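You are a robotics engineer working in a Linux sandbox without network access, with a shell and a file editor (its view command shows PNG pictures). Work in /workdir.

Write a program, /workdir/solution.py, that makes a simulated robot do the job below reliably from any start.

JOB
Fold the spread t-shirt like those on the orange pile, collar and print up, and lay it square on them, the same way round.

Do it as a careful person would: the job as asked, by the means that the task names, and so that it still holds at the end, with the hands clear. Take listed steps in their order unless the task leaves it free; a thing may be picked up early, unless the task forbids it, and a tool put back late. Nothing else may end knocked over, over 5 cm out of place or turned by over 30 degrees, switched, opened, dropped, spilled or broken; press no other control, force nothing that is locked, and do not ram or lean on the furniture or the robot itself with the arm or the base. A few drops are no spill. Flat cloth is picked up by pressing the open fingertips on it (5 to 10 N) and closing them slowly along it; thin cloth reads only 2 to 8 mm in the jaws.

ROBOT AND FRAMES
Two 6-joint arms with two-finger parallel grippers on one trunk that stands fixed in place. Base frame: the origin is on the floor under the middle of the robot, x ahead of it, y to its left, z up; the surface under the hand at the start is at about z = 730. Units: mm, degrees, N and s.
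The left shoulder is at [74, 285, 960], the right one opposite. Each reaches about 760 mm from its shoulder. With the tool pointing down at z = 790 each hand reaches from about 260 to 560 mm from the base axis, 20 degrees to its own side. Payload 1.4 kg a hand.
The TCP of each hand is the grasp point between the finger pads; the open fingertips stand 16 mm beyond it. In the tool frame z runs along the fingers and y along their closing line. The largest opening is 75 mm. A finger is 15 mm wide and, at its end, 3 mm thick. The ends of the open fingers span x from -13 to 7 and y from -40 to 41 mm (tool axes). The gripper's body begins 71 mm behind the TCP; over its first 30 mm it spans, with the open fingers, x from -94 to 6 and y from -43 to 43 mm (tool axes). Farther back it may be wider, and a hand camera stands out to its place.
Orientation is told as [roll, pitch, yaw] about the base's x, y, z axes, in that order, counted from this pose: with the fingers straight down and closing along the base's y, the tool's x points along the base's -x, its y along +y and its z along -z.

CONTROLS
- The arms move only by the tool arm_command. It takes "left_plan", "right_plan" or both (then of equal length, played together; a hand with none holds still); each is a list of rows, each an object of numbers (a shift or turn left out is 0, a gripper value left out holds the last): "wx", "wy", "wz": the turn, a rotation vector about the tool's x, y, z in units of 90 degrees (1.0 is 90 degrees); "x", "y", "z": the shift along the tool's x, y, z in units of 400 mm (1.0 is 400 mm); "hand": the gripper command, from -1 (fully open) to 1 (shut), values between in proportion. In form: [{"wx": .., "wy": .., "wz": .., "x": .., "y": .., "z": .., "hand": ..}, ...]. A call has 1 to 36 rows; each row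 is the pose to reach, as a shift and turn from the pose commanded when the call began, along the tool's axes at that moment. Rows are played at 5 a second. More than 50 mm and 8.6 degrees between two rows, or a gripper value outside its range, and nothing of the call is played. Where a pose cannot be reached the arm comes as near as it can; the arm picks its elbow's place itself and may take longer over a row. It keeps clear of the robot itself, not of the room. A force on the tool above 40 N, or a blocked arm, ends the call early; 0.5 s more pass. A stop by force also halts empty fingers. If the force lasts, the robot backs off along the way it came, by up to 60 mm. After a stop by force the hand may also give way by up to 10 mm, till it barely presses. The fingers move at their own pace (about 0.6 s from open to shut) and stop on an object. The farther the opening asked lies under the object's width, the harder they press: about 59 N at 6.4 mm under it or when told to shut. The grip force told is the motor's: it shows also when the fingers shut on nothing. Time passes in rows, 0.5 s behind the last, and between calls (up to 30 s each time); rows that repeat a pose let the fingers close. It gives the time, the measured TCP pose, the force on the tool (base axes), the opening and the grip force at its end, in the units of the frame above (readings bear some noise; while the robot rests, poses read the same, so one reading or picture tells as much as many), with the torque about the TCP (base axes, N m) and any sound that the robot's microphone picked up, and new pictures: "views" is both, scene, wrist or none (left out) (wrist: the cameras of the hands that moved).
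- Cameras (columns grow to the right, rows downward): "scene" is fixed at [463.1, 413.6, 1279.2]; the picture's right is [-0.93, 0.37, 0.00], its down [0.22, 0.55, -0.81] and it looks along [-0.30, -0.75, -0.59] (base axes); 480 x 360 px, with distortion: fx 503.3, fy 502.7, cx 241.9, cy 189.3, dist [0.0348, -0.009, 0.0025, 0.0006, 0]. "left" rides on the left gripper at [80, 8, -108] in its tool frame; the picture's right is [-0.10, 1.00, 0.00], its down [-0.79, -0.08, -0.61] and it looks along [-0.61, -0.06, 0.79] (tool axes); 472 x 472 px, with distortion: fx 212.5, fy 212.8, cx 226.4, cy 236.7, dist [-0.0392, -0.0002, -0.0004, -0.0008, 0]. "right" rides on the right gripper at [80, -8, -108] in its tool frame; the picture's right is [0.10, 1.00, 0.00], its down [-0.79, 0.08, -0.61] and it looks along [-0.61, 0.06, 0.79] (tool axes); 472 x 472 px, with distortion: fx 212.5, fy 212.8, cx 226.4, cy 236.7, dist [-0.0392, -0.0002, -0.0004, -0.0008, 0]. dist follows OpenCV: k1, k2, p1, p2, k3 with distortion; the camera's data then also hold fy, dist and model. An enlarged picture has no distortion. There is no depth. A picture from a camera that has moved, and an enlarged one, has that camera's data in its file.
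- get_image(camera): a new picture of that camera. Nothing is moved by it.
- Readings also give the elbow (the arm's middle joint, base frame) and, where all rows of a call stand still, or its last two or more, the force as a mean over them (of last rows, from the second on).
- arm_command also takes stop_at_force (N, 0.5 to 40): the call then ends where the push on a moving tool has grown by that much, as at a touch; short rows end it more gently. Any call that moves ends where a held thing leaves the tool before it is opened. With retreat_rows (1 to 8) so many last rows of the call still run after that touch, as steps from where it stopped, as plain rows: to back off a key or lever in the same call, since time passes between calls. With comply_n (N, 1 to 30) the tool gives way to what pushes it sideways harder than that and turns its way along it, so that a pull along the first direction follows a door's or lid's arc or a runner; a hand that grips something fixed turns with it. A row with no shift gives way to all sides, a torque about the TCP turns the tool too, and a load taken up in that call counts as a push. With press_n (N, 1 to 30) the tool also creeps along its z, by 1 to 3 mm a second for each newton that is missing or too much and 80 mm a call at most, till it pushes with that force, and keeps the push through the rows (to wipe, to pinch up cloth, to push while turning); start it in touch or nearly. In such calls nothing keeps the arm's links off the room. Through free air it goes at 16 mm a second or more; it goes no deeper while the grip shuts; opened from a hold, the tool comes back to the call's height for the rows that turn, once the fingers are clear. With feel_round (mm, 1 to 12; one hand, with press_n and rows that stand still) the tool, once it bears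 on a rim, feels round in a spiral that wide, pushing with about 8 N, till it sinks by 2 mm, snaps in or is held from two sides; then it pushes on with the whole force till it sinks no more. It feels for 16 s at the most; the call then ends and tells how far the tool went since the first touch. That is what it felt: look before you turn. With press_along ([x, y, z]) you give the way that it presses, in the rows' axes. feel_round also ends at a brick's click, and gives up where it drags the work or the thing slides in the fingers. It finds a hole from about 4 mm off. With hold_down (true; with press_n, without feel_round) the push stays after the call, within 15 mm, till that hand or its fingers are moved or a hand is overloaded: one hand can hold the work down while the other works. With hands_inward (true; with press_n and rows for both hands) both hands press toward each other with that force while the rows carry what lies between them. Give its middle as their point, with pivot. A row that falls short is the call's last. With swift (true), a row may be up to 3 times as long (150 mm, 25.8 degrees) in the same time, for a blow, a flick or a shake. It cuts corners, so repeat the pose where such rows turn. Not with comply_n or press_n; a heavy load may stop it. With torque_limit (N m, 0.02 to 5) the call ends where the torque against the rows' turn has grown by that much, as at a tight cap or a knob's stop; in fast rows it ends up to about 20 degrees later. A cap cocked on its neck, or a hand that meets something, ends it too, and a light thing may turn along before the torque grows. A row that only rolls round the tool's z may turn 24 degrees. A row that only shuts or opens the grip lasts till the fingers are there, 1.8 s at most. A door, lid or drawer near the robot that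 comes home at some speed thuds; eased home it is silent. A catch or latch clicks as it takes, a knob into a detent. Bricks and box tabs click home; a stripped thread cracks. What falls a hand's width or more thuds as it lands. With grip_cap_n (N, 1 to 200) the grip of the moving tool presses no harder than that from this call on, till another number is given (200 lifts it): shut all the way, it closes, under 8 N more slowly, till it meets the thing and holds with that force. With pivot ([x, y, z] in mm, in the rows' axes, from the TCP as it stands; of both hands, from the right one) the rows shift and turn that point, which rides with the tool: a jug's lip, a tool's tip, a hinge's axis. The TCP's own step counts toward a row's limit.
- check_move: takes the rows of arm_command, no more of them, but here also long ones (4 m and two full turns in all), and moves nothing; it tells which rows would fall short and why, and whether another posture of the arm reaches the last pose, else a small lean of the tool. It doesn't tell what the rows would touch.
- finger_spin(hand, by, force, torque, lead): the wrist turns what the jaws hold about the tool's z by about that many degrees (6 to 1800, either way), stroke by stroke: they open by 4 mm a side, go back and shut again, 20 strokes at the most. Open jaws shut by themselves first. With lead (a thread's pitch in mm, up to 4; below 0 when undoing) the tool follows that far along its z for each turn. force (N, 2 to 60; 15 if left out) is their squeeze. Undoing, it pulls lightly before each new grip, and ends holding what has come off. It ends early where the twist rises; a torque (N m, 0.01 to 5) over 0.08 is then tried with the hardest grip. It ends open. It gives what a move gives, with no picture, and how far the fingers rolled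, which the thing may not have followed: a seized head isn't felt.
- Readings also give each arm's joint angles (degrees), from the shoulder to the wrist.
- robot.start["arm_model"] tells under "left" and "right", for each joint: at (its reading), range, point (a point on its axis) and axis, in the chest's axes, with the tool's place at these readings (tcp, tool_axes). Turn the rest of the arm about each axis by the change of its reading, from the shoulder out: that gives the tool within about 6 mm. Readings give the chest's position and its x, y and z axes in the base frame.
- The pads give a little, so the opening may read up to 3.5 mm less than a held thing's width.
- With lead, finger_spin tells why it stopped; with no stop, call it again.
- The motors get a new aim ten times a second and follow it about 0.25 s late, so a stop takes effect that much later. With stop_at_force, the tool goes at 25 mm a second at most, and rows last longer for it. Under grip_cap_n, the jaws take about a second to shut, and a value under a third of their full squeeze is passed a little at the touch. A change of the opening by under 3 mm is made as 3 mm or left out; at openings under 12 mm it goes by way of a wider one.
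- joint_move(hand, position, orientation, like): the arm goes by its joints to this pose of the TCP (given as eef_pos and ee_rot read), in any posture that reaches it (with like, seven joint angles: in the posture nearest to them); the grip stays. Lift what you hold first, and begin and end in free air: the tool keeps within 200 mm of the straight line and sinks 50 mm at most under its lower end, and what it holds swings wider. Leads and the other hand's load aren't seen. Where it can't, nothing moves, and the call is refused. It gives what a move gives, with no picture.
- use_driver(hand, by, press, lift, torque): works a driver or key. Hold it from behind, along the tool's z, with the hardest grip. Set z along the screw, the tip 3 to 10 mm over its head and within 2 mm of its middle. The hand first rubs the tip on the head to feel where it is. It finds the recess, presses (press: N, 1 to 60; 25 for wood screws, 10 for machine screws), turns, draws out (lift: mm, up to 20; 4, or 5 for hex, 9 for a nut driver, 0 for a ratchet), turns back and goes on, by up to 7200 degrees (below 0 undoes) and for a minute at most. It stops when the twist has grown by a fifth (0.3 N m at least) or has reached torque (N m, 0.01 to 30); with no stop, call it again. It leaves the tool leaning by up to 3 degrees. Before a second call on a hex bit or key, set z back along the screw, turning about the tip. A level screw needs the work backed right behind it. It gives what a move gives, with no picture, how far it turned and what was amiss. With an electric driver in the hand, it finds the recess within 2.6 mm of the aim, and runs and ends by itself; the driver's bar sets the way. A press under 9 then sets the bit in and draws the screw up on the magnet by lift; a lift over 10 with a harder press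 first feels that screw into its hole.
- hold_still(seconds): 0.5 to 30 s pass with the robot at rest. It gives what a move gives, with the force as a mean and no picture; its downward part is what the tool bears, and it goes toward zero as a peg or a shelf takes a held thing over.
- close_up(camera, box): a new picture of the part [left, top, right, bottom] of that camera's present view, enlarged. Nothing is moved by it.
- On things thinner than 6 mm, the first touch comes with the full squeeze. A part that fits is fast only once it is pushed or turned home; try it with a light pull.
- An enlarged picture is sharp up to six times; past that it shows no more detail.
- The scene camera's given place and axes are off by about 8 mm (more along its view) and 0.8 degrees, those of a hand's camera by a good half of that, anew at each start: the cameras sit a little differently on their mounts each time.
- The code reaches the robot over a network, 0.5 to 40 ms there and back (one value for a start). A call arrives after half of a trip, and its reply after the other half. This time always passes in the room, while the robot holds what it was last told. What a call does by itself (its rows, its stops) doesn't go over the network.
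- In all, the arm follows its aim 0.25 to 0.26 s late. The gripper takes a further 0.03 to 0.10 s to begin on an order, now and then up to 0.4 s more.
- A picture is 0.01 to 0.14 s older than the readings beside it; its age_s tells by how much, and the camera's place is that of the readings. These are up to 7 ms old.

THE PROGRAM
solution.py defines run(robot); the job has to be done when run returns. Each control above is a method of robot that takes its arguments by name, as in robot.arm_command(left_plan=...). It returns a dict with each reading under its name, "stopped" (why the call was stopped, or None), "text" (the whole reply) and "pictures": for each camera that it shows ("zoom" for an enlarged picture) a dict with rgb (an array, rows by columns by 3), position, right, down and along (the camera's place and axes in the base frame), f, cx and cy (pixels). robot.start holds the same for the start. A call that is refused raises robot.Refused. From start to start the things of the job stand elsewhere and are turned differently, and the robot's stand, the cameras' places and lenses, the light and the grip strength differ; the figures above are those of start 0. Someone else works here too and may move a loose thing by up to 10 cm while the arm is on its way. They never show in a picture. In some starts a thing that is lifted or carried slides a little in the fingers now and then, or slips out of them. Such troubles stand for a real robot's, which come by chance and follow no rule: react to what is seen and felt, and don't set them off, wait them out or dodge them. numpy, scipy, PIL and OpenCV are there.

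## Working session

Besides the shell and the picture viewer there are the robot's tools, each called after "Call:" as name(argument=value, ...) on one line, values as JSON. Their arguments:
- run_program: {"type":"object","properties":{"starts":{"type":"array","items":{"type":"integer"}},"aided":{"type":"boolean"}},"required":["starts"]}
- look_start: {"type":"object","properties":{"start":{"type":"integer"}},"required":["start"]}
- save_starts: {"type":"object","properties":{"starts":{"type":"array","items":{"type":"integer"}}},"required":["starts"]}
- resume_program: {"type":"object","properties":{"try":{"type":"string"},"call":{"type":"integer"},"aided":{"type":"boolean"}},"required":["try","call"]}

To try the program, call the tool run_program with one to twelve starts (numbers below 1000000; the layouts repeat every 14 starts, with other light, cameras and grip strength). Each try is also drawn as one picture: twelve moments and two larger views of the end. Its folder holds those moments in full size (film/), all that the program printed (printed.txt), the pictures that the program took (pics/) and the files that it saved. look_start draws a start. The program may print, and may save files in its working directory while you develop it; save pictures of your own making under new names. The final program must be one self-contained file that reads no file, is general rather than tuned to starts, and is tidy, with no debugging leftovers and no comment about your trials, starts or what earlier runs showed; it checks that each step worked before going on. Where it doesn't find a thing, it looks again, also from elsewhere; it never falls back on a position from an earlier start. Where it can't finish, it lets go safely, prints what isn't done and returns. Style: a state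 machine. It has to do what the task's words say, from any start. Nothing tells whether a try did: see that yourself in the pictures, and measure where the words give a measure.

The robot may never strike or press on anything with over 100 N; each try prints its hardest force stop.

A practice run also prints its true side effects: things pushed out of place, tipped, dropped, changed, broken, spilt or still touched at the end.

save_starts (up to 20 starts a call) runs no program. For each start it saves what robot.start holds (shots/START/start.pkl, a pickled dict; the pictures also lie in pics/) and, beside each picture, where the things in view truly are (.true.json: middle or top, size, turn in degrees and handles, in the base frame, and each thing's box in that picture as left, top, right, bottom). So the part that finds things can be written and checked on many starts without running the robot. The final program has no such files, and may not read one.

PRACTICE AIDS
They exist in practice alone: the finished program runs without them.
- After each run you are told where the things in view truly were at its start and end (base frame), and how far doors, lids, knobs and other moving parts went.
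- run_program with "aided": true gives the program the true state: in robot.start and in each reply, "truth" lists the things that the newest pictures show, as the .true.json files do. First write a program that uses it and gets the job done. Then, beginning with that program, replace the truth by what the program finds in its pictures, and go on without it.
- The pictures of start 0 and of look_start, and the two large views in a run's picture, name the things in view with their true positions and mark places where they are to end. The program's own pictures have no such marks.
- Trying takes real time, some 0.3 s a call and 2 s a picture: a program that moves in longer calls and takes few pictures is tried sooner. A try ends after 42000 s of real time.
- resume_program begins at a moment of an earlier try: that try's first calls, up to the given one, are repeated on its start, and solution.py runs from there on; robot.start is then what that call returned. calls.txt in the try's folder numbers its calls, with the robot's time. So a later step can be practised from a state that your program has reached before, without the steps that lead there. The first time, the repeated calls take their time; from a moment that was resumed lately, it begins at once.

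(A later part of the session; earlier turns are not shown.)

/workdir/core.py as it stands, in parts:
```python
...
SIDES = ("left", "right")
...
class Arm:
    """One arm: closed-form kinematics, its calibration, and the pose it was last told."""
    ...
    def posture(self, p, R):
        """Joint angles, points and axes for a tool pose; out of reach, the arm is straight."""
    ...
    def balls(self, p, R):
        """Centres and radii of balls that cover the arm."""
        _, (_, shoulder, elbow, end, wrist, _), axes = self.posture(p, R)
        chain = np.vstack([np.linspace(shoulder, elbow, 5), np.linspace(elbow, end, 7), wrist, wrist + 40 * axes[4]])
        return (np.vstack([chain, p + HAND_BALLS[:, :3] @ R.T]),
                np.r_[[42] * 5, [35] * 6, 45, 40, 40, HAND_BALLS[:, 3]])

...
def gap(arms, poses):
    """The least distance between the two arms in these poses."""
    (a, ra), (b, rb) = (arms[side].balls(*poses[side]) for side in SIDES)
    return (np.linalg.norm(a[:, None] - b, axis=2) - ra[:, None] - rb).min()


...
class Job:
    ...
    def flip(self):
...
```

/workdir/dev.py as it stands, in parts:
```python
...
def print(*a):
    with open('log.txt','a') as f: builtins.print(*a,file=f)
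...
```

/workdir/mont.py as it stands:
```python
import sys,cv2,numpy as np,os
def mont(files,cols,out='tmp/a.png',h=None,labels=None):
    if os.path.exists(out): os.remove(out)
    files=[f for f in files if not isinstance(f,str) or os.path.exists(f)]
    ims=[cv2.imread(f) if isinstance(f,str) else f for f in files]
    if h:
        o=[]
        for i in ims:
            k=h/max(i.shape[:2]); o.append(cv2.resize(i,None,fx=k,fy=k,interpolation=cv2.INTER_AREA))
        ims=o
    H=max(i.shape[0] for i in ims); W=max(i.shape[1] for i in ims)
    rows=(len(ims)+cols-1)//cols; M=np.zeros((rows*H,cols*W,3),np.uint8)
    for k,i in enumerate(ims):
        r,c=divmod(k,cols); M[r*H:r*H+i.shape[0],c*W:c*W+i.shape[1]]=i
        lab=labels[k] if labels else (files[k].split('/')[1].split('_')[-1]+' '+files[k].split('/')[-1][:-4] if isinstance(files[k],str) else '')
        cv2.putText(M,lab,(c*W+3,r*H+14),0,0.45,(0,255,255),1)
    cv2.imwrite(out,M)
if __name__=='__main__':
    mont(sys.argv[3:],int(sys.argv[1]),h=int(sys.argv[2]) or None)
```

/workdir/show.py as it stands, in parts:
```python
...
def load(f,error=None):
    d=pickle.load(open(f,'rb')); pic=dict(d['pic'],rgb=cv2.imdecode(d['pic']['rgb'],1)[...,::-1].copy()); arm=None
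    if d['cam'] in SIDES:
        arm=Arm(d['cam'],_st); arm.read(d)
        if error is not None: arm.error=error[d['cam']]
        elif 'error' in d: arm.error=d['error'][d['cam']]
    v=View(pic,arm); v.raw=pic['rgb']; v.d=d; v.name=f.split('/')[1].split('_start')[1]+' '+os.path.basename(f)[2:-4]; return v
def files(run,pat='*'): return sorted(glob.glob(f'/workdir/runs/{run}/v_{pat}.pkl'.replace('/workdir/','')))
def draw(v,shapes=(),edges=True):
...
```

```bash
cd /workdir; ls runs/015_start5 | head -80 | tr '\n' ' '; echo; cat runs/015_start8/calls.txt | tail -8 | cut -c1-300; python - <<'E'
import pickle,numpy as np
from core import *
np.set_printoptions(precision=1,suppress=True,linewidth=200)
st=pickle.load(open('shots/8/start.pkl','rb')); arms={h:Arm(h,st) for h in SIDES}
T=pickle.load(open('runs/015_start8/trace.pkl','rb'))
for n in range(30,36):
    P={t['side']:t for t in T if t['n']==n}
    print(n,'gap',round(gap(arms,{h:P[h]['reading'] for h in SIDES})),round(gap(arms,{h:P[h]['told'] for h in SIDES})),[(arms[h].posture(*P[h]['reading'])[0],arms[h].posture(*P[h]['told'])[0]) for h in SIDES])
print(arms['left'].limits.T)
E
```

```text
calls.txt core_used.py film film.png log.txt pics printed.txt solution.py state_01_survey.pkl state_02_shift.pkl state_03_shift.pkl state_04_flip.pkl state_05_side.pkl state_06_halve.pkl state_07_carry.pkl state_08_inspect.pkl trace.pkl v_000_start_scene.pkl v_001_start_right.pkl v_002_start_left.pkl v_003_survey_left.pkl v_004_survey_right.pkl v_005_survey_scene.pkl v_006_survey_left.pkl v_007_survey_right.pkl v_008_survey_left.pkl v_009_survey_right.pkl v_010_survey_right.pkl v_011_survey_right.pkl v_012_shift_left.pkl v_013_shift_right.pkl v_014_shift_scene.pkl v_015_shift_left.pkl v_016_shift_right.pkl v_017_shift_scene.pkl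 v_018_flip_left.pkl v_019_flip_right.pkl v_020_flip_left.pkl v_021_flip_right.pkl v_022_flip_left.pkl v_023_flip_right.pkl v_024_flip_scene.pkl v_025_flip_left.pkl v_026_flip_right.pkl v_027_flip_scene.pkl v_028_side_left.pkl v_029_side_right.pkl v_030_side_scene.pkl v_031_side_left.pkl v_032_side_right.pkl v_033_side_left.pkl v_034_side_right.pkl v_035_side_left.pkl v_036_side_right.pkl v_037_side_left.pkl v_038_side_right.pkl v_039_side_scene.pkl v_040_halve_left.pkl v_041_halve_right.pkl v_042_halve_scene.pkl v_043_halve_left.pkl v_044_halve_right.pkl v_045_halve_left.pkl v_046_halve_right.pkl v_047_halve_left.pkl v_048_halve_right.pkl v_049_halve_left.pkl v_050_halve_right.pkl v_051_halve_left.pkl v_052_halve_right.pkl v_053_halve_scene.pkl v_054_carry_right.pkl v_055_carry_right.pkl v_056_carry_right.pkl v_057_carry_right.pkl v_058_carry_right.pkl v_059_carry_right.pkl v_060_carry_right.pkl v_061_carry_scene.pkl v_062_carry_right.pkl 
28 28.3 s get_image
29 28.3 s get_image
30 31.0 s arm_command
31 31.7 s arm_command
32 32.4 s arm_command
33 33.2 s arm_command
34 34.0 s arm_command
35 34.7 s arm_command
30 gap 65 52 [(array([ -6.4,  54.8,  32.9,  73.7,  -8.1, -19.2]), array([ -6. ,  62.1,  32.3,  69.3,  -9.5, -21.2])), (array([61. , 52.9, 35.7, 78.2,  7.6, 41.9]), array([61.2, 58.8, 36.8, 74.1,  8.3, 42.7]))]
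31 gap 65 56 [(array([ -6.2,  54.7,  31.9,  73.6,  -8.9, -20.1]), array([ -6.1,  51.1,  30. ,  77.3,  -8.9, -20.1])), (array([61. , 53.3, 34.2, 79.4,  7.7, 42.1]), array([61.4, 49.5, 30.7, 83.6,  8.4, 42.8]))]
32 gap 67 57 [(array([ -5.7,  53.4,  32. ,  74. ,  -9.7, -20.8]), array([ -6. ,  50.8,  30.8,  75.5,  -9.8, -21. ])), (array([61.1, 53.3, 32.9, 80.6,  8. , 42.5]), array([61.3, 49.9, 29.9, 84. ,  8.5, 43. ]))]
33 gap 68 62 [(array([ -5.6,  50.1,  32.3,  74.1, -10.5, -21.8]), array([ -5.5,  49.2,  35.6,  71.6, -10.5, -21.7])), (array([61.2, 53.3, 32.2, 81.4,  8.4, 43. ]), array([61.4, 49.8, 30. , 83.9,  8.8, 43.4]))]
34 gap 71 63 [(array([ -5.2,  49.8,  32.7,  74. , -11. , -22.4]), array([ -5.4,  48.9,  33.2,  73.3, -11.2, -22.7])), (array([61.2, 53.1, 32.2, 81.6,  8.6, 43. ]), array([61.5, 49.8, 30.1, 84.1,  9.2, 43.9]))]
35 gap 72 65 [(array([ -5.1,  48.3,  33.9,  73.5, -12. , -23.5]), array([ -4.9,  48.6,  33.6,  73.2, -11.8, -23.3])), (array([61.2, 53.2, 30.8, 82.7,  8.8, 43.1]), array([61.5, 49.5, 30.7, 83.7,  9.4, 43.9]))]
[[-173.   -88.   -11.7  -74.3  -88.  -118. ]
 [ 148.   118.   161.3  101.7   88.   118. ]]
```

```bash
cd /workdir; python - <<'E'
import pickle,glob,numpy as np
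from core import *
np.set_printoptions(precision=1,suppress=True,linewidth=200)
rows=[]
for d in glob.glob('runs/015_start*'):
    k=d.split('start')[1]
    st=pickle.load(open(f'shots/{k}/start.pkl','rb')); arms={h:Arm(h,st) for h in SIDES}
    for t in pickle.load(open(d+'/trace.pkl','rb')):
        a=arms[t['side']].posture(*t['told'])[0]; b=arms[t['side']].posture(*t['reading'])[0]
        if a[2]<38: rows.append((round(a[2],1),k,t['n'],t['state'],t['side'],a,(a-b),t['rows']))
for r in sorted(rows,key=lambda r:r[0])[:45]: print(*r)
E
python - <<'E'
import pickle
d=pickle.load(open('/workdir/shots/8/start.pkl','rb'))
print(d['arm_model']['left']); print(d['left_joint angles'])
E
```

```text
26.3 9 19 shift left [-25.   65.3  26.3  54.9  -2.5  -7.1] [-0.4  1.6 -3.4 -0.2 -0.9  0.8] 8
26.5 9 25 shift left [-5.2 61.7 26.5 85.4  2.6 11.2] [ 0.  -1.6 -0.1  2.3 -0.6  0.7] 4
27.5 4 24 shift left [-14.5  61.4  27.5  74.9   0.8   8.7] [ 0.3 -1.6  0.1  1.9 -0.5  0.7] 4
27.9 4 19 shift left [-30.9  64.9  27.9  57.5  -5.3  -5.7] [-0.1  2.2 -3.3 -0.8 -0.5  1.3] 8
28.0 7 24 shift left [-9.9 62.6 28.  63.3  2.8  7.1] [ 0.4 -1.7  0.2  2.1 -0.7  0.5] 4
28.1 0 19 shift left [-26.6  64.9  28.1  58.3  -8.8  -5.1] [-0.6  1.2 -1.1 -1.3 -0.7  0.6] 8
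28.2 10 19 shift left [-28.6  63.6  28.2  58.4  -2.   -3.1] [-0.3  1.2 -2.  -0.6 -0.8  1.2] 7
28.6 6 115 halve right [ 28.2  60.1  28.6  52.1 -21.5  27.3] [-0.4 -2.1  0.4  1.8 -0.2 -0.5] 7
28.9 11 35 shift left [-44.4  61.1  28.9  81.4   0.5  -3.5] [-0.4 -1.8 -0.5  2.3  0.5 -0.5] 3
28.9 0 51 flip right [ 27.9  56.4  28.9  80.1   1.1 -60.2] [-0.1 -1.2 -2.4  2.5  0.6 -0.2] 6
29.5 5 52 flip left [ -2.3  55.6  29.5  94.9   0.1 -92.1] [ 0.3 -1.8 -0.5  1.7 -0.6 -0.1] 6
29.6 4 50 flip left [ -2.3  56.   29.6  94.1  -1.1 -93. ] [ 0.3 -0.4 -3.7  3.6 -0.2 -0. ] 6
29.7 2 19 shift left [-23.7  63.6  29.7  67.2  -1.5  -5.5] [-0.3  1.3 -1.6 -0.5 -0.9 -0.5] 9
29.7 2 29 flip left [  3.7  63.2  29.7  80.   -3.8 -27.6] [ 0.2  0.4 -0.7  0.5 -0.5 -0.5] 9
29.8 11 61 flip right [ 27.3  56.8  29.8  79.3   1.7 -62.6] [-0.1 -2.1  0.4  0.7  0.7  0.1] 6
29.8 8 19 shift left [-22.9  63.3  29.8  61.4  -4.5  -2.5] [-0.1  1.7 -2.1 -0.9 -0.6  0.6] 8
29.8 4 50 flip right [ 27.6  56.1  29.8  75.8  -1.5 -62.5] [-0.2 -1.7 -0.6  1.3  0.9 -0.5] 6
29.9 0 51 flip left [ -3.7  55.9  29.9  94.8  -3.7 -90.8] [ 0.3 -1.8 -0.7  2.   0.2  0.1] 6
29.9 8 32 recover right [61.3 49.9 29.9 84.   8.5 43. ] [ 0.2 -3.4 -3.   3.4  0.5  0.5] 2
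29.9 7 78 halve right [ 17.3  62.4  29.9  77.3  -7.1 -20.7] [-0.3  0.7 -0.1  0.2 -0.6 -0.4] 12
30.0 8 31 recover left [ -6.1  51.1  30.   77.3  -8.9 -20.1] [ 0.1 -3.6 -1.9  3.6  0.  -0. ] 2
30.0 8 33 recover right [61.4 49.8 30.  83.9  8.8 43.4] [ 0.2 -3.5 -2.2  2.5  0.4  0.4] 2
30.0 2 51 flip left [ -2.3  56.7  30.   92.9   1.2 -90.4] [ 0.  -1.2 -2.   2.6 -0.5 -0.2] 6
30.0 3 52 flip left [ -2.2  56.7  30.   94.3   0.6 -93. ] [ 0.2 -1.1 -2.1  2.7 -0.1  0.1] 6
30.1 0 29 flip left [ -8.5  62.2  30.1  79.  -12.2 -33.4] [ 0.4  1.4 -1.8  1.1 -0.6 -0.6] 9
30.1 6 8 survey left [  2.1  55.   30.1  86.7   1.2 -34.2] [ 0.2  1.4 -0.  -0.5  0.  -1.2] 17
30.1 8 34 recover right [61.5 49.8 30.1 84.1  9.2 43.9] [ 0.3 -3.4 -2.   2.5  0.6  0.8] 1
30.1 1 50 flip left [ -3.   56.2  30.1  94.5   1.8 -91. ] [ 0.4 -1.3 -1.4  2.4 -0.3 -0.2] 6
30.1 3 52 flip right [ 28.8  55.7  30.1  76.5   2.  -61. ] [-0.2 -2.5  1.1  0.7  0.8 -0. ] 6
30.2 0 109 carry right [31.2 53.9 30.2 79.5 -1.4 34.1] [-0.2  1.7 -1.6  1.5  0.5  0. ] 16
30.2 2 24 shift left [-7.9 61.3 30.2 66.3  4.4 10.4] [ 0.3 -1.3 -0.5  2.1 -0.4  0.5] 4
30.3 2 76 side right [ 36.1  56.3  30.3  87.4   3.2 -84.4] [ 0.1 -1.3 -1.5  2.2  0.2  0.8] 7
30.3 10 46 flip right [ 27.   71.6  30.3  69.4   0.  -61. ] [-0.3  1.8 -2.1 -1.3  1.  -1. ] 19
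30.3 10 50 flip right [ 27.   71.6  30.3  69.4   0.  -61. ] [-0.3  1.8 -1.9 -0.7  1.1 -0.8] 1
30.4 9 52 flip left [ -3.2  55.2  30.4  90.2   2.5 -92.8] [ 0.3 -1.1 -1.   2.2 -0.2 -0. ] 6
30.5 5 82 halve right [ 19.6  62.3  30.5  72.5  -8.2 -17.2] [-0.3  0.5  0.6 -0.1 -0.7 -0.6] 12
30.5 4 32 flip left [-10.6  66.2  30.5  74.7  -8.4 -43.8] [ 0.5  1.5 -2.3  0.2  0.7 -0.2] 1
30.5 3 102 halve right [ 30.3  59.9  30.5  49.6 -25.6  18.4] [-0.5 -0.8 -2.5  2.7 -0.7 -0.2] 6
30.6 11 61 flip left [ -2.9  55.9  30.6  90.9  -0.4 -92.4] [ 0.4 -1.6 -1.3  2.4 -0.6  0.2] 6
30.6 7 8 survey left [ -4.2  55.1  30.6  94.6  -0.7 -40.4] [ 0.4  1.4 -0.9 -0.5 -0.3 -1.1] 17
30.6 10 5 survey left [-34.4  47.3  30.6  95.   -0.7  36.8] [-0.2  1.7 -1.8  1.  -0.8  1.2] 10
30.6 4 74 side right [ 36.2  55.6  30.6  81.4  -1.9 -83.5] [ 0.4 -1.1 -1.6  2.6  0.4  0.8] 7
30.7 6 65 flip left [ -2.8  56.   30.7  89.7  -0.1 -95.3] [ 0.1 -1.6 -1.3  2.7 -0.2 -0.1] 6
30.7 6 65 flip right [ 26.6  55.5  30.7  76.9  -0.6 -61.7] [-0.1 -2.8  1.3  0.2  0.6  0. ] 6
30.7 8 31 recover right [61.4 49.5 30.7 83.6  8.4 42.8] [ 0.3 -3.8 -3.4  4.2  0.6  0.7] 2
{'at': [29.47, 12.46, 0.0, 89.12, 77.91, 90.63, 28.95], 'range': [[-148.0, 173.0], [-88.0, 118.0], [0.0, 0.0], [2.0, 175.0], [-88.0, 88.0], [2.0, 178.0], [-118.0, 118.0]], 'point': [[60.0, 300.0, -40.9], [77.4, 290.1, 0.0], [77.4, 290.1, 0.0], [127.0, 262.1, 257.8], [346.5, 138.1, 267.3], [381.4, 118.4, 193.7], [347.5, 138.0, 158.1]], 'axis': [[0.0, 0.0, -1.0], [0.4919, 0.8706, 0.0], [0.0, 0.0, 0.0], [0.4919, 0.8706, 0.0], [0.4919, 0.8706, 0.0], [0.8706, -0.4919, 0.0087], [-0.013, -0.0053, 0.9999]], 'slides': [False, False, False, False, False, False, False], 'tcp': [305.2, 139.1, 26.5], 'tool_axes': [[-0.9999, 0.009, -0.013], [0.0089, 0.9999, 0.0054], [0.013, 0.0053, -0.9999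]]}
[29.5, 12.5, 0.0, 89.1, 77.9, 90.6, 29.0]
```

```bash
cd /workdir; python show.py 4 330 '015_start9:04[7-9]*' '015_start9:05[0-3]*' '015_start9:05[89]*' '015_start9:06[02]*' '015_start9:06[34]*'
```

```text
(no output)
```

View /workdir/tmp/a.png

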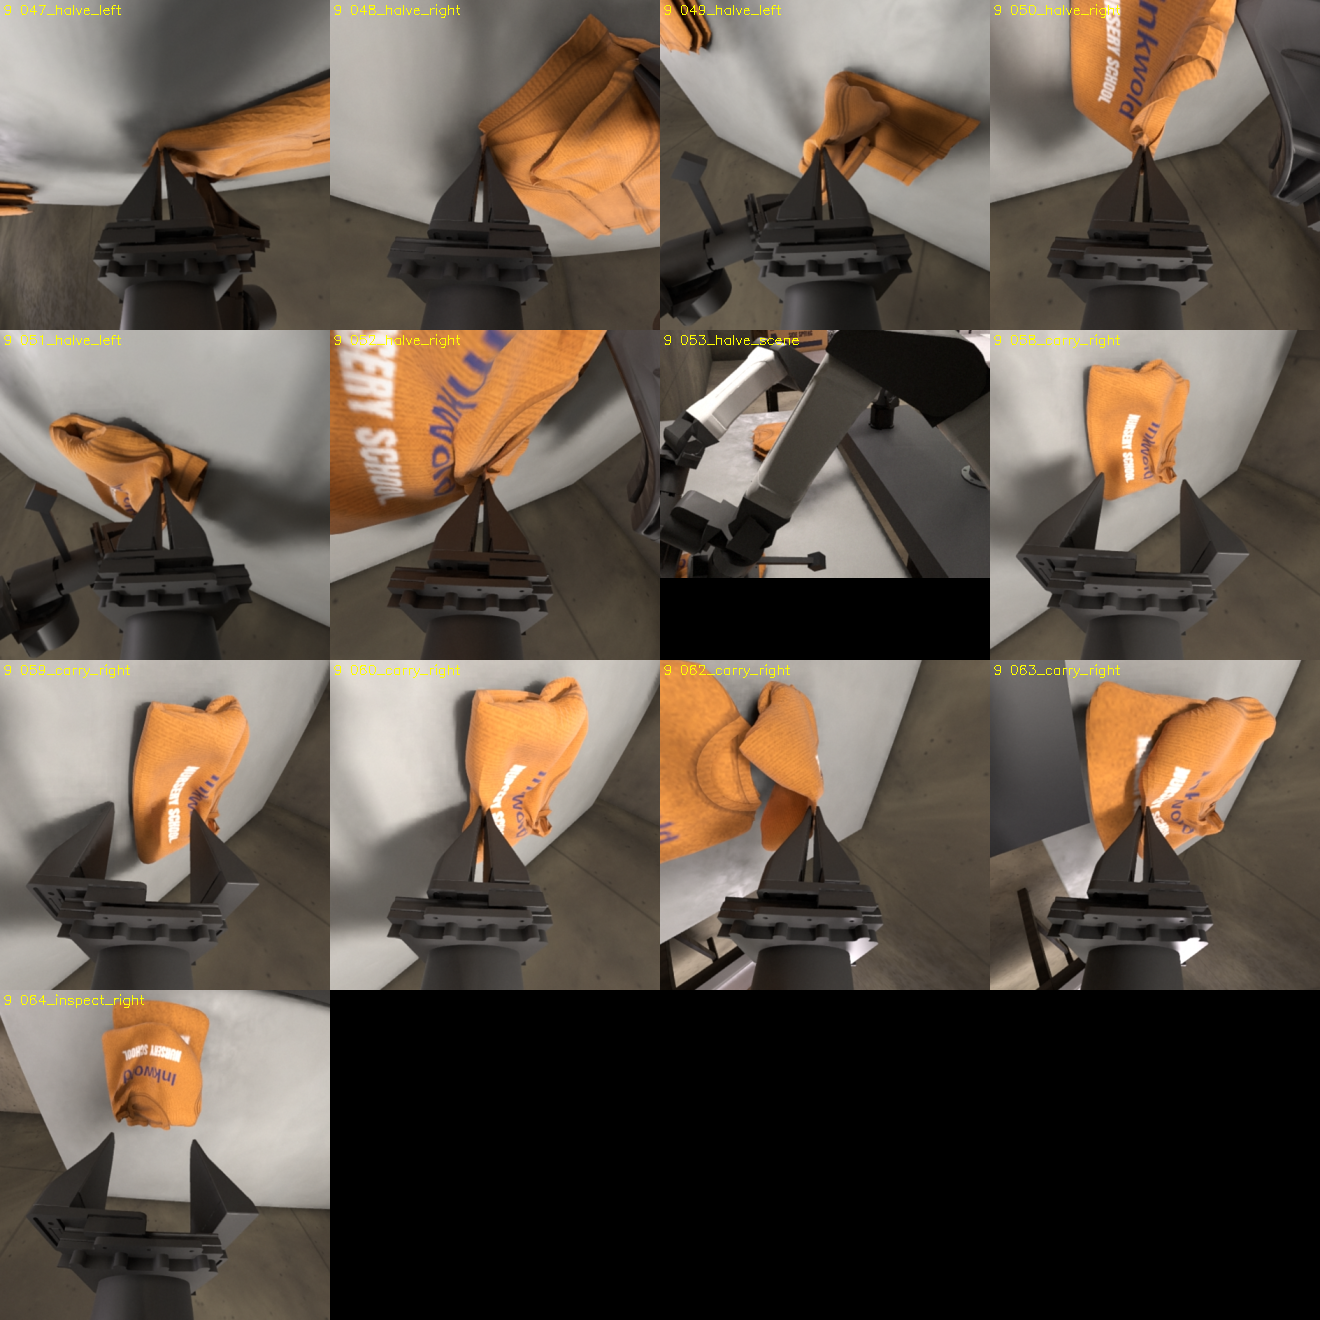

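```bash
cd /workdir; python - <<'E'
from show import *
ims=[];lab=[]
for s in (0,1,2,3,4,5,6,7,10,11):
    fs=files(f'015_start{s}','*carry_right')
    for f in fs[-2:]:
        v=load(f); ims.append(v.raw[20:300,90:370,::-1]); lab.append(str(s))
mont(ims,4,labels=lab)
E
python - <<'E'
import pickle,glob,numpy as np
from core import *
np.set_printoptions(precision=0,suppress=True,linewidth=200)
rows=[]
for d in glob.glob('runs/01[0125]_start*'):
    k=d.split('start')[1]
    try: T=pickle.load(open(d+'/trace.pkl','rb'))
    except: continue
    st=pickle.load(open(f'shots/{int(k)%14}/start.pkl','rb')); arms={h:Arm(h,st) for h in SIDES}
    best={}
    for n in sorted({t['n'] for t in T}):
        P={t['side']:t for t in T if t['n']==n}
        if len(P)<2: continue
        (a,ra),(b,rb)=(arms[h].balls(*P[h]['reading']) for h in SIDES)
        D=(np.linalg.norm(a[:,None]-b,axis=2)-ra[:,None]-rb)
        for name,(sa,sb) in dict(Lupper=(slice(0,7),slice(0,None)),Lfore=(slice(7,12),slice(0,None)),Rupper=(slice(0,None),slice(0,7))).items():
            M=D[sa,sb]; i,j=np.unravel_index(M.argmin(),M.shape)
            rows.append((name,round(M.min()),d[5:],n,P['left']['state'],i+sa.start,j+sb.start))
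for name in ('Lupper','Lfore','Rupper'):
    seen=set()
    for r in sorted([r for r in rows if r[0]==name],key=lambda r:r[1]):
        if (r[2],r[4]) in seen: continue
        seen.add((r[2],r[4])); print(*r)
        if len(seen)>7: break
E
```

```text
Lupper 47 015_start3 32 flip 4 11
Lupper 50 010_start8 32 flip 4 11
Lupper 52 012_start8 31 flip 4 11
Lupper 53 011_start3 33 flip 4 11
Lupper 53 010_start3 31 flip 4 11
Lupper 54 011_start8 31 flip 4 11
Lupper 54 012_start3 33 flip 4 11
Lupper 62 012_start5 29 flip 4 11
Lfore 38 015_start3 81 halve 11 7
Lfore 45 012_start2 77 halve 11 8
Lfore 46 012_start3 80 halve 11 8
Lfore 46 015_start2 81 halve 11 8
Lfore 52 011_start2 78 halve 11 7
Lfore 53 011_start3 80 halve 11 8
Lfore 55 012_start8 79 halve 11 7
Lfore 56 012_start1 77 halve 11 7
Rupper 50 015_start3 81 halve 11 6
Rupper 57 011_start2 78 halve 11 6
Rupper 59 012_start2 77 halve 11 6
Rupper 61 015_start2 81 halve 11 6
Rupper 63 015_start7 81 halve 11 6
Rupper 65 011_start1 78 halve 11 6
Rupper 65 012_start3 80 halve 11 6
Rupper 65 015_start1 78 halve 11 6
```

View /workdir/tmp/a.png

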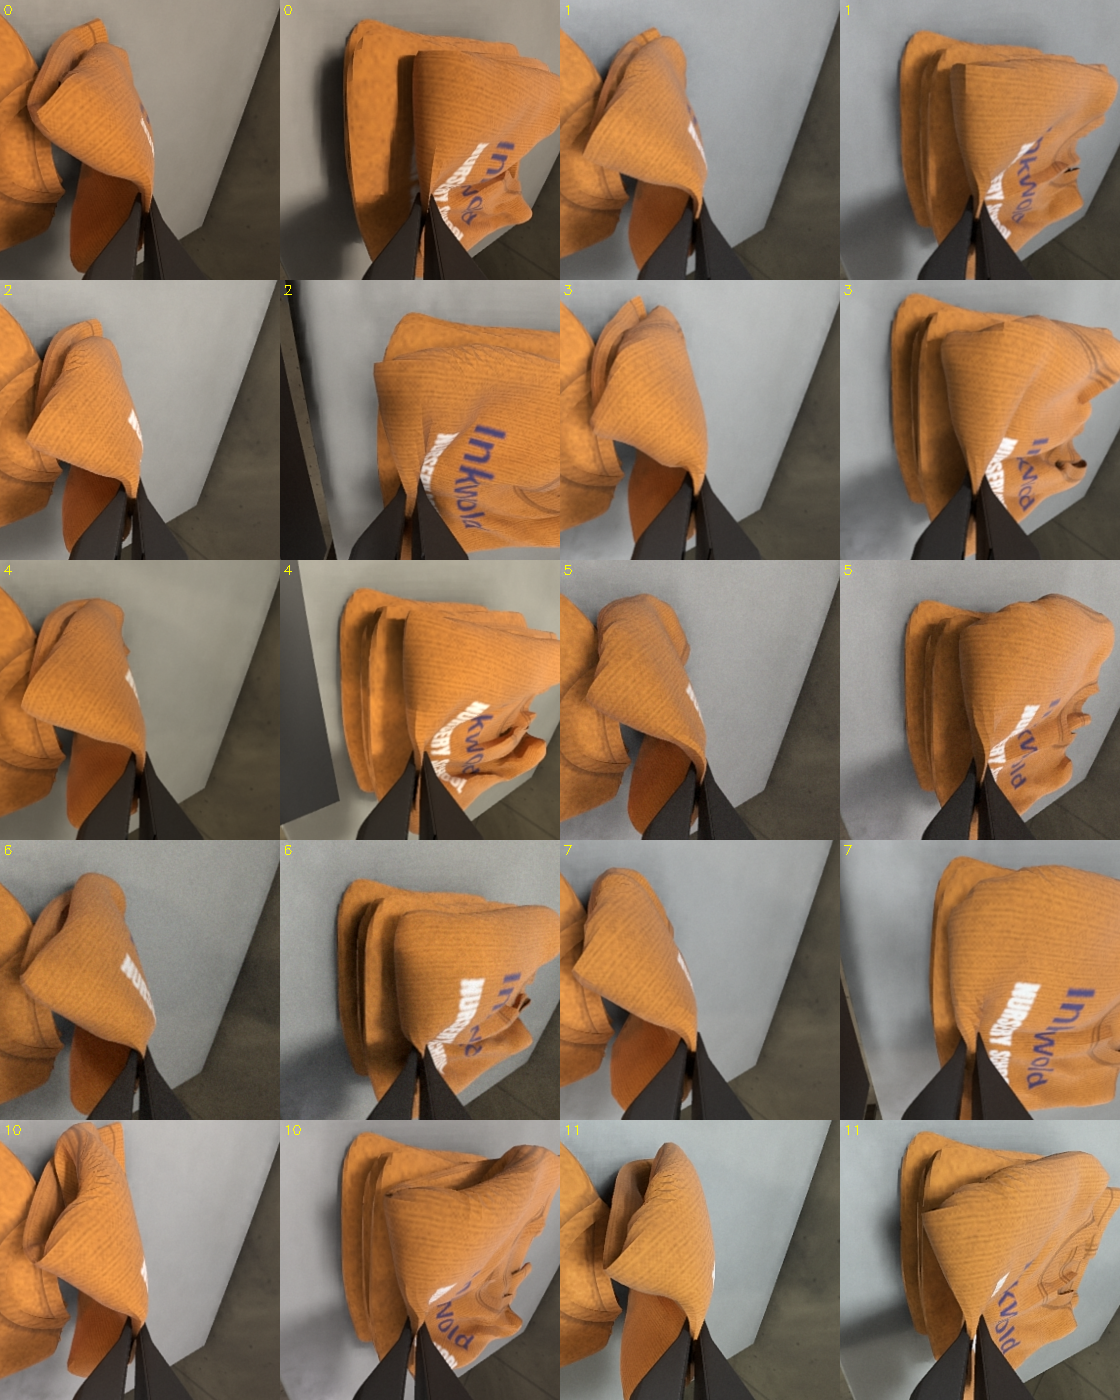

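```bash
cd /workdir; cp solution.py tmp/solution_015.py; cat > solution.py <<'E'
import sys,pickle; sys.path.insert(0,'/workdir')
import numpy as np, core
from core import *
def run(robot):
    t,state,blob=pickle.load(open('/workdir/runs/015_start8/state_04_flip.pkl','rb')); job=pickle.loads(blob)
    class R:
        Refused=robot.Refused
        def arm_command(s,**kw):
            r=robot.check_move(**kw); print('CHECK',r['text'][:900])
            for side in SIDES:
                print(side,robot.check_move(**{side+'_plan':kw[side+'_plan']})['text'][:300])
            r=robot.arm_command(**kw); print('DO',r['text'][:1200]); raise SystemExit
    job.hands.robot=R()
    try: job.flip()
    except SystemExit: pass
E
```

```text
(no output)
```

Call:
resume_program(try="015_start8", call=29, aided=true)

```text
start 8: the program ran to its end; ended at 30 s after 4 calls; force stops 0; side effects: none; picture: runs/016_start8/film.png
truly, at the start (base frame, mm): orange t-shirt middle [467.0, -4.0, 732.0], its own corners (two of the hem, then the upper outer ends) [[635.0, -195.0, 732.0], [700.0, 99.0, 732.0], [418.0, 242.0, 733.0], [319.0, -207.0, 733.0]], the middle of its top edge [291.0, 35.0, 732.0], 100% lying open; folded orange t-shirt middle [362.0, -421.0, 781.0], turned -90.0 degrees; folded orange t-shirt middle [368.0, -423.0, 760.0], turned -89.0 degrees; folded orange t-shirt middle [362.0, -418.0, 740.0], turned -91.0 degrees
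truly, at the end (base frame, mm): orange t-shirt middle [462.0, 113.0, 732.0], its own corners (two of the hem, then the upper outer ends) [[704.0, 43.0, 732.0], [594.0, 323.0, 732.0], [298.0, 299.0, 732.0], [441.0, -138.0, 733.0]], the middle of its top edge [294.0, 55.0, 732.0], 100% lying open
CHECK left hand would fall short: row 8 (row 8: the arm would meet the other arm; short by 9.0 mm and 1.0 degrees; another posture of the arm reaches the last pose)
left every row is in reach
right every row is in reach
DO time_s: 30.4
left_eef_pos: [582.7, 250.3, 880.4]
left_ee_rot: [1.4, -20.1, 13.2]
left_force: [-5.1, 0.4, -0.4]
left_wrist_torque: [-0.04, 0.08, -0.07]
left_opening: 75.0
left_grip_force: 0.0
left_joint angles: [6.4, 55.0, 0.0, 46.4, 60.1, 98.0, 18.6]
left_elbow: [294.9, 274.0, 1111.9]
left hand out of reach, approached as far as the arm can: row 8 (row 8: the arm would meet the other arm; short by 11.0 mm and 2.0 degrees)
right_eef_pos: [301.4, 147.2, 880.9]
right_ee_rot: [3.7, -14.9, 18.1]
right_force: [-3.3, -5.6, -1.3]
right_wrist_torque: [0.03, -0.03, 0.08]
right_opening: 75.0
right_grip_force: 0.1
right_joint angles: [60.8, 53.2, 0.0, 49.1, 64.2, 97.3, 41.4]
right_elbow: [173.0, -97.9, 1118.0]
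left joints allow a turn about the tool's z of: [0.0, -100.0]
right joints allow a turn about the tool's z of: [70.0, 0.0]
chest position: [0.0, -0.1, 960.0]
chest axes: [[1.0, 0.0, 0.0], [0.0, 1.0, 0.0], [0.0, 0.0, 1.0]]
```

```bash
cd /workdir; cp tmp/solution_015.py solution.py; ls -d runs/009* runs/010*; ls runs/009_start*/ | grep -i -E "halve|carry" | head -30
```

```text
runs/009_start0
runs/009_start1
runs/009_start2
runs/009_start3
runs/009_start4
runs/009_start5
runs/009_start6
runs/009_start7
runs/009_start8
runs/010_start0
runs/010_start1
runs/010_start10
runs/010_start2
runs/010_start3
runs/010_start4
runs/010_start5
runs/010_start6
runs/010_start7
runs/010_start8
runs/010_start9
state_06_halve.pkl
state_07_carry.pkl
v_040_halve_left.pkl
v_041_halve_right.pkl
v_042_halve_scene.pkl
v_043_halve_left.pkl
v_044_halve_left.pkl
v_045_halve_left.pkl
v_046_halve_left.pkl
v_047_halve_scene.pkl
v_048_carry_right.pkl
v_049_carry_right.pkl
v_050_carry_left.pkl
v_051_carry_right.pkl
v_052_carry_scene.pkl
v_053_carry_right.pkl
v_054_carry_right.pkl
v_055_carry_right.pkl
v_056_carry_scene.pkl
v_057_carry_right.pkl
v_058_carry_right.pkl
v_059_carry_scene.pkl
state_06_halve.pkl
state_07_carry.pkl
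v_040_halve_left.pkl
v_041_halve_right.pkl
v_042_halve_scene.pkl
v_043_halve_left.pkl
v_044_halve_left.pkl
v_045_halve_left.pkl
```

```bash
cd /workdir; python - <<'E'
from show import *
ims=[];lab=[]
for s in range(9):
    fs=files(f'009_start{s}','*carry_*')
    hs=files(f'009_start{s}','*halve_scene')
    if not fs: continue
    d=pickle.load(open(fs[2],'rb')); im=cv2.imdecode(d['pic']['rgb'],1); ims.append(im[:300,80:380]); lab.append(str(s)+fs[2][-14:-4])
mont(ims,4,labels=lab)
E
grep -n "def halve" -A32 runs/009_start0/core_used.py 2>/dev/null | head -50
```

```text
814:    def halve(self):
815-        views = self.overview((470, WORK_Y))
816-        self.shirt, _, agree, _ = fit(strip_shape, self.shirt, [20, 20, 5, 8, 8, 20, 20], views, rough=20.0)
817-        self.note("strip", self.shirt, agree)
818-        top, bottom = (self.shirt[5:7] - self.shirt[3:5]) / 2
819-        self.hands.go({"right": PARK["right"]})
820-        u, width = HALVE_GRIP
821-        self.approach({"left": ((u, bottom), -90)}, CLOTH, {"left": width}, PINCH_FORCE)
822-        self.pinch({"left": width}, {"left": -heading(self.shirt[2]) * width / 2})
823-        reach, arm = u - HALVE_AT - HALVE_SLACK, self.arms["left"]
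824-        self.hands.move({"left": [arm.holding(
825-            at(place(self.shirt, (HALVE_AT + reach * np.cos(a), bottom + (top - bottom) * a / np.pi)),
826-               CLOTH + 24 * a / np.pi + reach * 0.75 * np.sin(a)), tool(self.shirt[2] - 90))
827-            for a in np.radians([25, 45, 65, 90, 115, 140, 160, 180])]}, step=27.0)
828-        self.hands.settle(["left"])
829-        self.release(["left"], 40.0, -heading(self.shirt[2]) * 12)
830-        self.shape = folded_shape
831-        self.shirt = np.r_[place(self.shirt, (0, top)), self.shirt[2], DEPTH, WIDTH, TABLE + 12]
832-        return "carry"
833-
834-    def carry(self):
835-        self.measure_pile()
836-        views = self.overview(place(self.shirt, (DEPTH / 2, 0)) - (20, 0), 340.0)
837-        self.shirt, _, agree, _ = fit(folded_shape, self.shirt, [25, 25, 6, 20, 20, 2], views, rough=20.0)
838-        self.note("bundle", self.shirt, agree)
839-        self.hands.go({"left": PARK["left"]})
840-        inset, width = CARRY_GRIP
841-        arm = self.arms["right"]
842-        self.approach({"right": ((self.shirt[3] - inset, 0), -90)}, CLOTH + 3, {"right": width}, PINCH_FORCE)
843-        self.pinch({"right": width})
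844-        length, yaw, start = self.shirt[3], self.shirt[2] - 90, arm.tip
845-        back = -heading(self.shirt[2])
846-        end_yaw, high = yaw + wrap(self.pile[2] - self.shirt[2] - 180), PILE_TOP + length + 30
```

View /workdir/tmp/a.png

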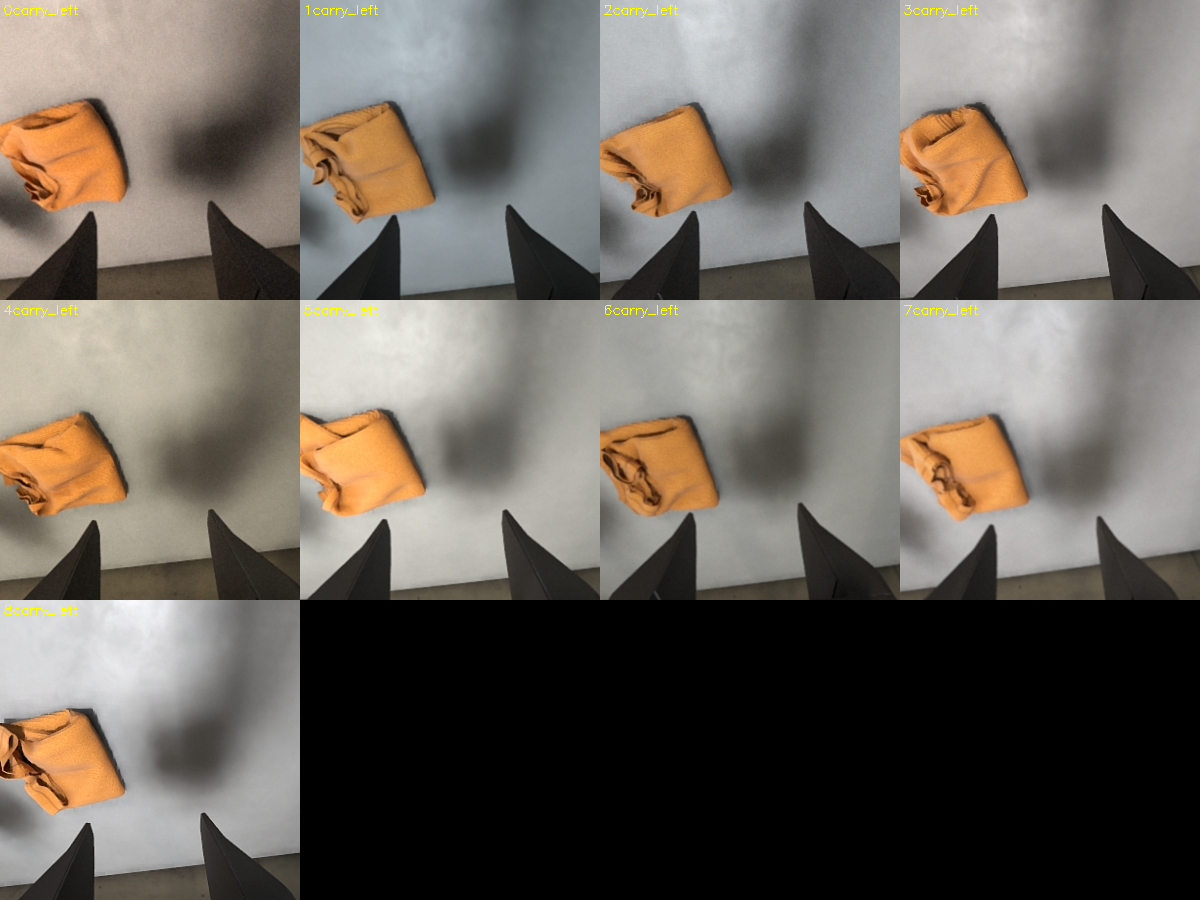

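```bash
cd /workdir; python - <<'E'
import pickle,glob
f=sorted(glob.glob('runs/015_start5/v_*inspect_right.pkl'))[0]
for t in pickle.load(open(f,'rb'))['truth']: print(t)
for s in (0,1,2,3,4,5,6,7,9,10,11):
    out=[]
    for st,i in (('shift',0),('side',0),('halve',0),('carry',2),('inspect',0)):
        f=sorted(glob.glob(f'runs/015_start{s}/v_*{st}_right.pkl'))[i]
        t=[t for t in pickle.load(open(f,'rb'))['truth'] if 'neck' in t][0]; out.append((st,round(t['centre'][2]),round(t['top_z'])))
    print(s,out)
E
python show.py 4 330 '015_start4:*inspect_right' '015_start6:*inspect_right' '015_start7:*inspect_right' '015_start1:*inspect_right'
```

```text
{'name': 'orange t-shirt', 'centre': [404.0, -373.0, 804.0], 'corners': [[326.0, -456.0, 807.0], [497.0, -463.0, 793.0], [502.0, -297.0, 794.0], [322.0, -295.0, 809.0]], 'top_z': 829.0, 'own_corners': [[496.0, -349.0, 800.0], [485.0, -401.0, 797.0], [446.0, -344.0, 801.0], [389.0, -347.0, 807.0]], 'lies_open': 0.29, 'neck': [491.0, -373.0, 818.0]}
{'name': 'folded orange t-shirt', 'centre': [412.0, -371.0, 781.0], 'size': [180.0, 199.0, 20.0], 'yaw': -90.0, 'tilt': 0, 'foot_top_z': [771.0, 791.0]}
{'name': 'folded orange t-shirt', 'centre': [418.0, -373.0, 760.0], 'size': [180.0, 199.0, 20.0], 'yaw': -89.0, 'tilt': 0, 'foot_top_z': [748.0, 773.0]}
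{'name': 'folded orange t-shirt', 'centre': [412.0, -368.0, 740.0], 'size': [180.0, 199.0, 20.0], 'yaw': -91.0, 'tilt': 0, 'foot_top_z': [727.0, 752.0]}
0 [('shift', 732, 739), ('side', 734, 749), ('halve', 737, 761), ('carry', 744, 786), ('inspect', 804, 836)]
1 [('shift', 732, 739), ('side', 735, 753), ('halve', 737, 753), ('carry', 744, 797), ('inspect', 804, 834)]
2 [('shift', 732, 739), ('side', 734, 752), ('halve', 737, 756), ('carry', 744, 795), ('inspect', 803, 828)]
3 [('shift', 732, 738), ('side', 735, 754), ('halve', 737, 764), ('carry', 745, 794), ('inspect', 805, 832)]
4 [('shift', 732, 738), ('side', 734, 751), ('halve', 737, 757), ('carry', 744, 796), ('inspect', 803, 839)]
5 [('shift', 732, 739), ('side', 734, 754), ('halve', 737, 756), ('carry', 744, 791), ('inspect', 804, 829)]
6 [('shift', 732, 738), ('side', 734, 755), ('halve', 737, 754), ('carry', 744, 794), ('inspect', 805, 833)]
7 [('shift', 732, 738), ('side', 735, 755), ('halve', 737, 764), ('carry', 744, 795), ('inspect', 803, 828)]
9 [('shift', 732, 739), ('side', 734, 751), ('halve', 737, 758), ('carry', 746, 785), ('inspect', 807, 843)]
10 [('shift', 732, 738), ('side', 734, 750), ('halve', 737, 756), ('carry', 744, 786), ('inspect', 804, 835)]
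11 [('shift', 732, 738), ('side', 735, 754), ('halve', 737, 759), ('carry', 743, 786), ('inspect', 803, 830)]
```

View /workdir/tmp/a.png

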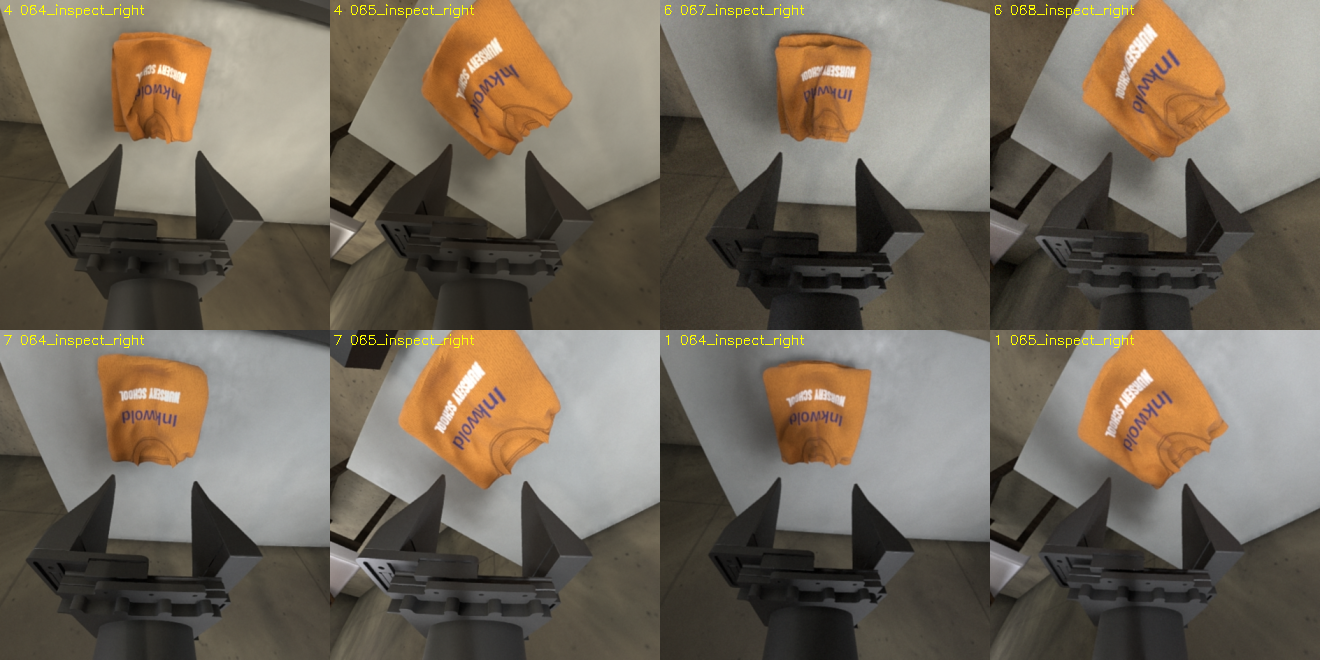

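```bash
cd /workdir; for s in 0 1 2 3 4 5 6 7 9 10 11; do echo "$s $(grep -h -E '> hem' runs/015_start$s/log.txt) $(sed -n '/== halve/,/> hem/p' runs/015_start$s/log.txt | grep -E 'located' | cut -c12-) $(sed -n '/== halve/,/> hem/p' runs/015_start$s/log.txt | grep -E '#' | tail -1 | grep -o -E 'op [0-9./]+' | tr '\n' ' ')"; done
python - <<'E'
from show import *
ims=[];lab=[]
for s in (0,1,5,6,7,9,10,11):
    fs=files(f'015_start{s}','*halve_[lr]*')
    for f in fs[8:10]:
        v=load(f); ims.append(draw(v)[:300]); lab.append(str(s))
mont(ims,4,h=210,labels=lab)
E
```

```text
0   > hem [505.7 117.4  90.6] [13.9 17.4  0.7] [0.9 0.3] [95, 60]  [ 481.7 -138.1   89.4   85.7   87.3   78.    86.9] 0.84 0.83 op 3.1/16 op 2.9/20 
1   > hem [505.6  90.9  89.8] [13.8 -9.1 -0.5] [1.  0.4] [80, 76]  [ 493.7 -143.5   91.    78.3   80.    93.4   86.2] 0.99 0.98 op 2.2/59 op 3.8/22 
2   > hem [479.4 105.7  93. ] [-8.1  5.7  1.3] [1.  0.5] [103, 46]  [ 494.4 -149.9   92.3   72.7   87.5   82.6   87.6] 0.98 0.97 op 3.0/54 op 3.9/19 
3   > hem [488.9 106.8  98.5] [-4.4  6.8  5.8] [0.9 0.7] [111, 77]  [ 528.7 -149.3   96.8   52.1   83.6  113.8   88.9] 0.98 0.97 op 2.3/54 op 3.1/55 
4   > hem [473.9  95.   93.3] [-17.   -5.    2.4] [1.  0.5] [99, 49]  [ 481.  -137.1   89.2   86.7   84.6   71.8   93.3] 0.97 0.96 op 4.3/12 op 3.1/20 
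5   > hem [481.2 104.2  91.4] [-7.1  4.2  0.8] [1.  0.4] [96, 51]  [ 480.4 -136.    89.    89.    79.4   81.    92.2] 1.0 0.99 op 2.4/50 op 3.5/50 
6   > hem [508.5 114.2  87.6] [16.5 14.2 -2.4] [1.  0.5] [90, 22]  [ 477.6 -139.9   88.7   91.2   86.1   72.5   85.4] 0.93 0.91 op 3.1/19 op 3.4/60 
7   > hem [525.8  82.6  85.4] [ 31.9 -17.4  -4.3] [1.  0.6] [48, 71]  [ 487.  -147.    90.1   86.3   87.5   87.    83.4] 0.98 0.98 op 3.2/12 op 3.2/51 
9   > hem [526.8 114.5  85.6] [32.2 14.5 -2.8] [0.9 0.4] [92, 73]  [ 480.5 -139.3   88.7   87.3   86.3   85.8   80.9] 0.94 0.94 op 2.9/14 op 3.1/21 
10   > hem [509.4 107.4  83.2] [16.4  7.4 -2.1] [1.  0.7] [75, 52]  [ 472.1 -134.2   85.9   86.3   80.1   95.1   79.5] 0.99 0.99 op 1.7/26 op 3.1/22 
11   > hem [493.8 108.1  87.7] [-0.5  8.1 -1.3] [1.  0.5] [95, 94]  [ 485.9 -142.3   88.9   83.2   82.    90.3   89.9] 1.0 0.96 op 2.6/18 op 2.8/19 
```

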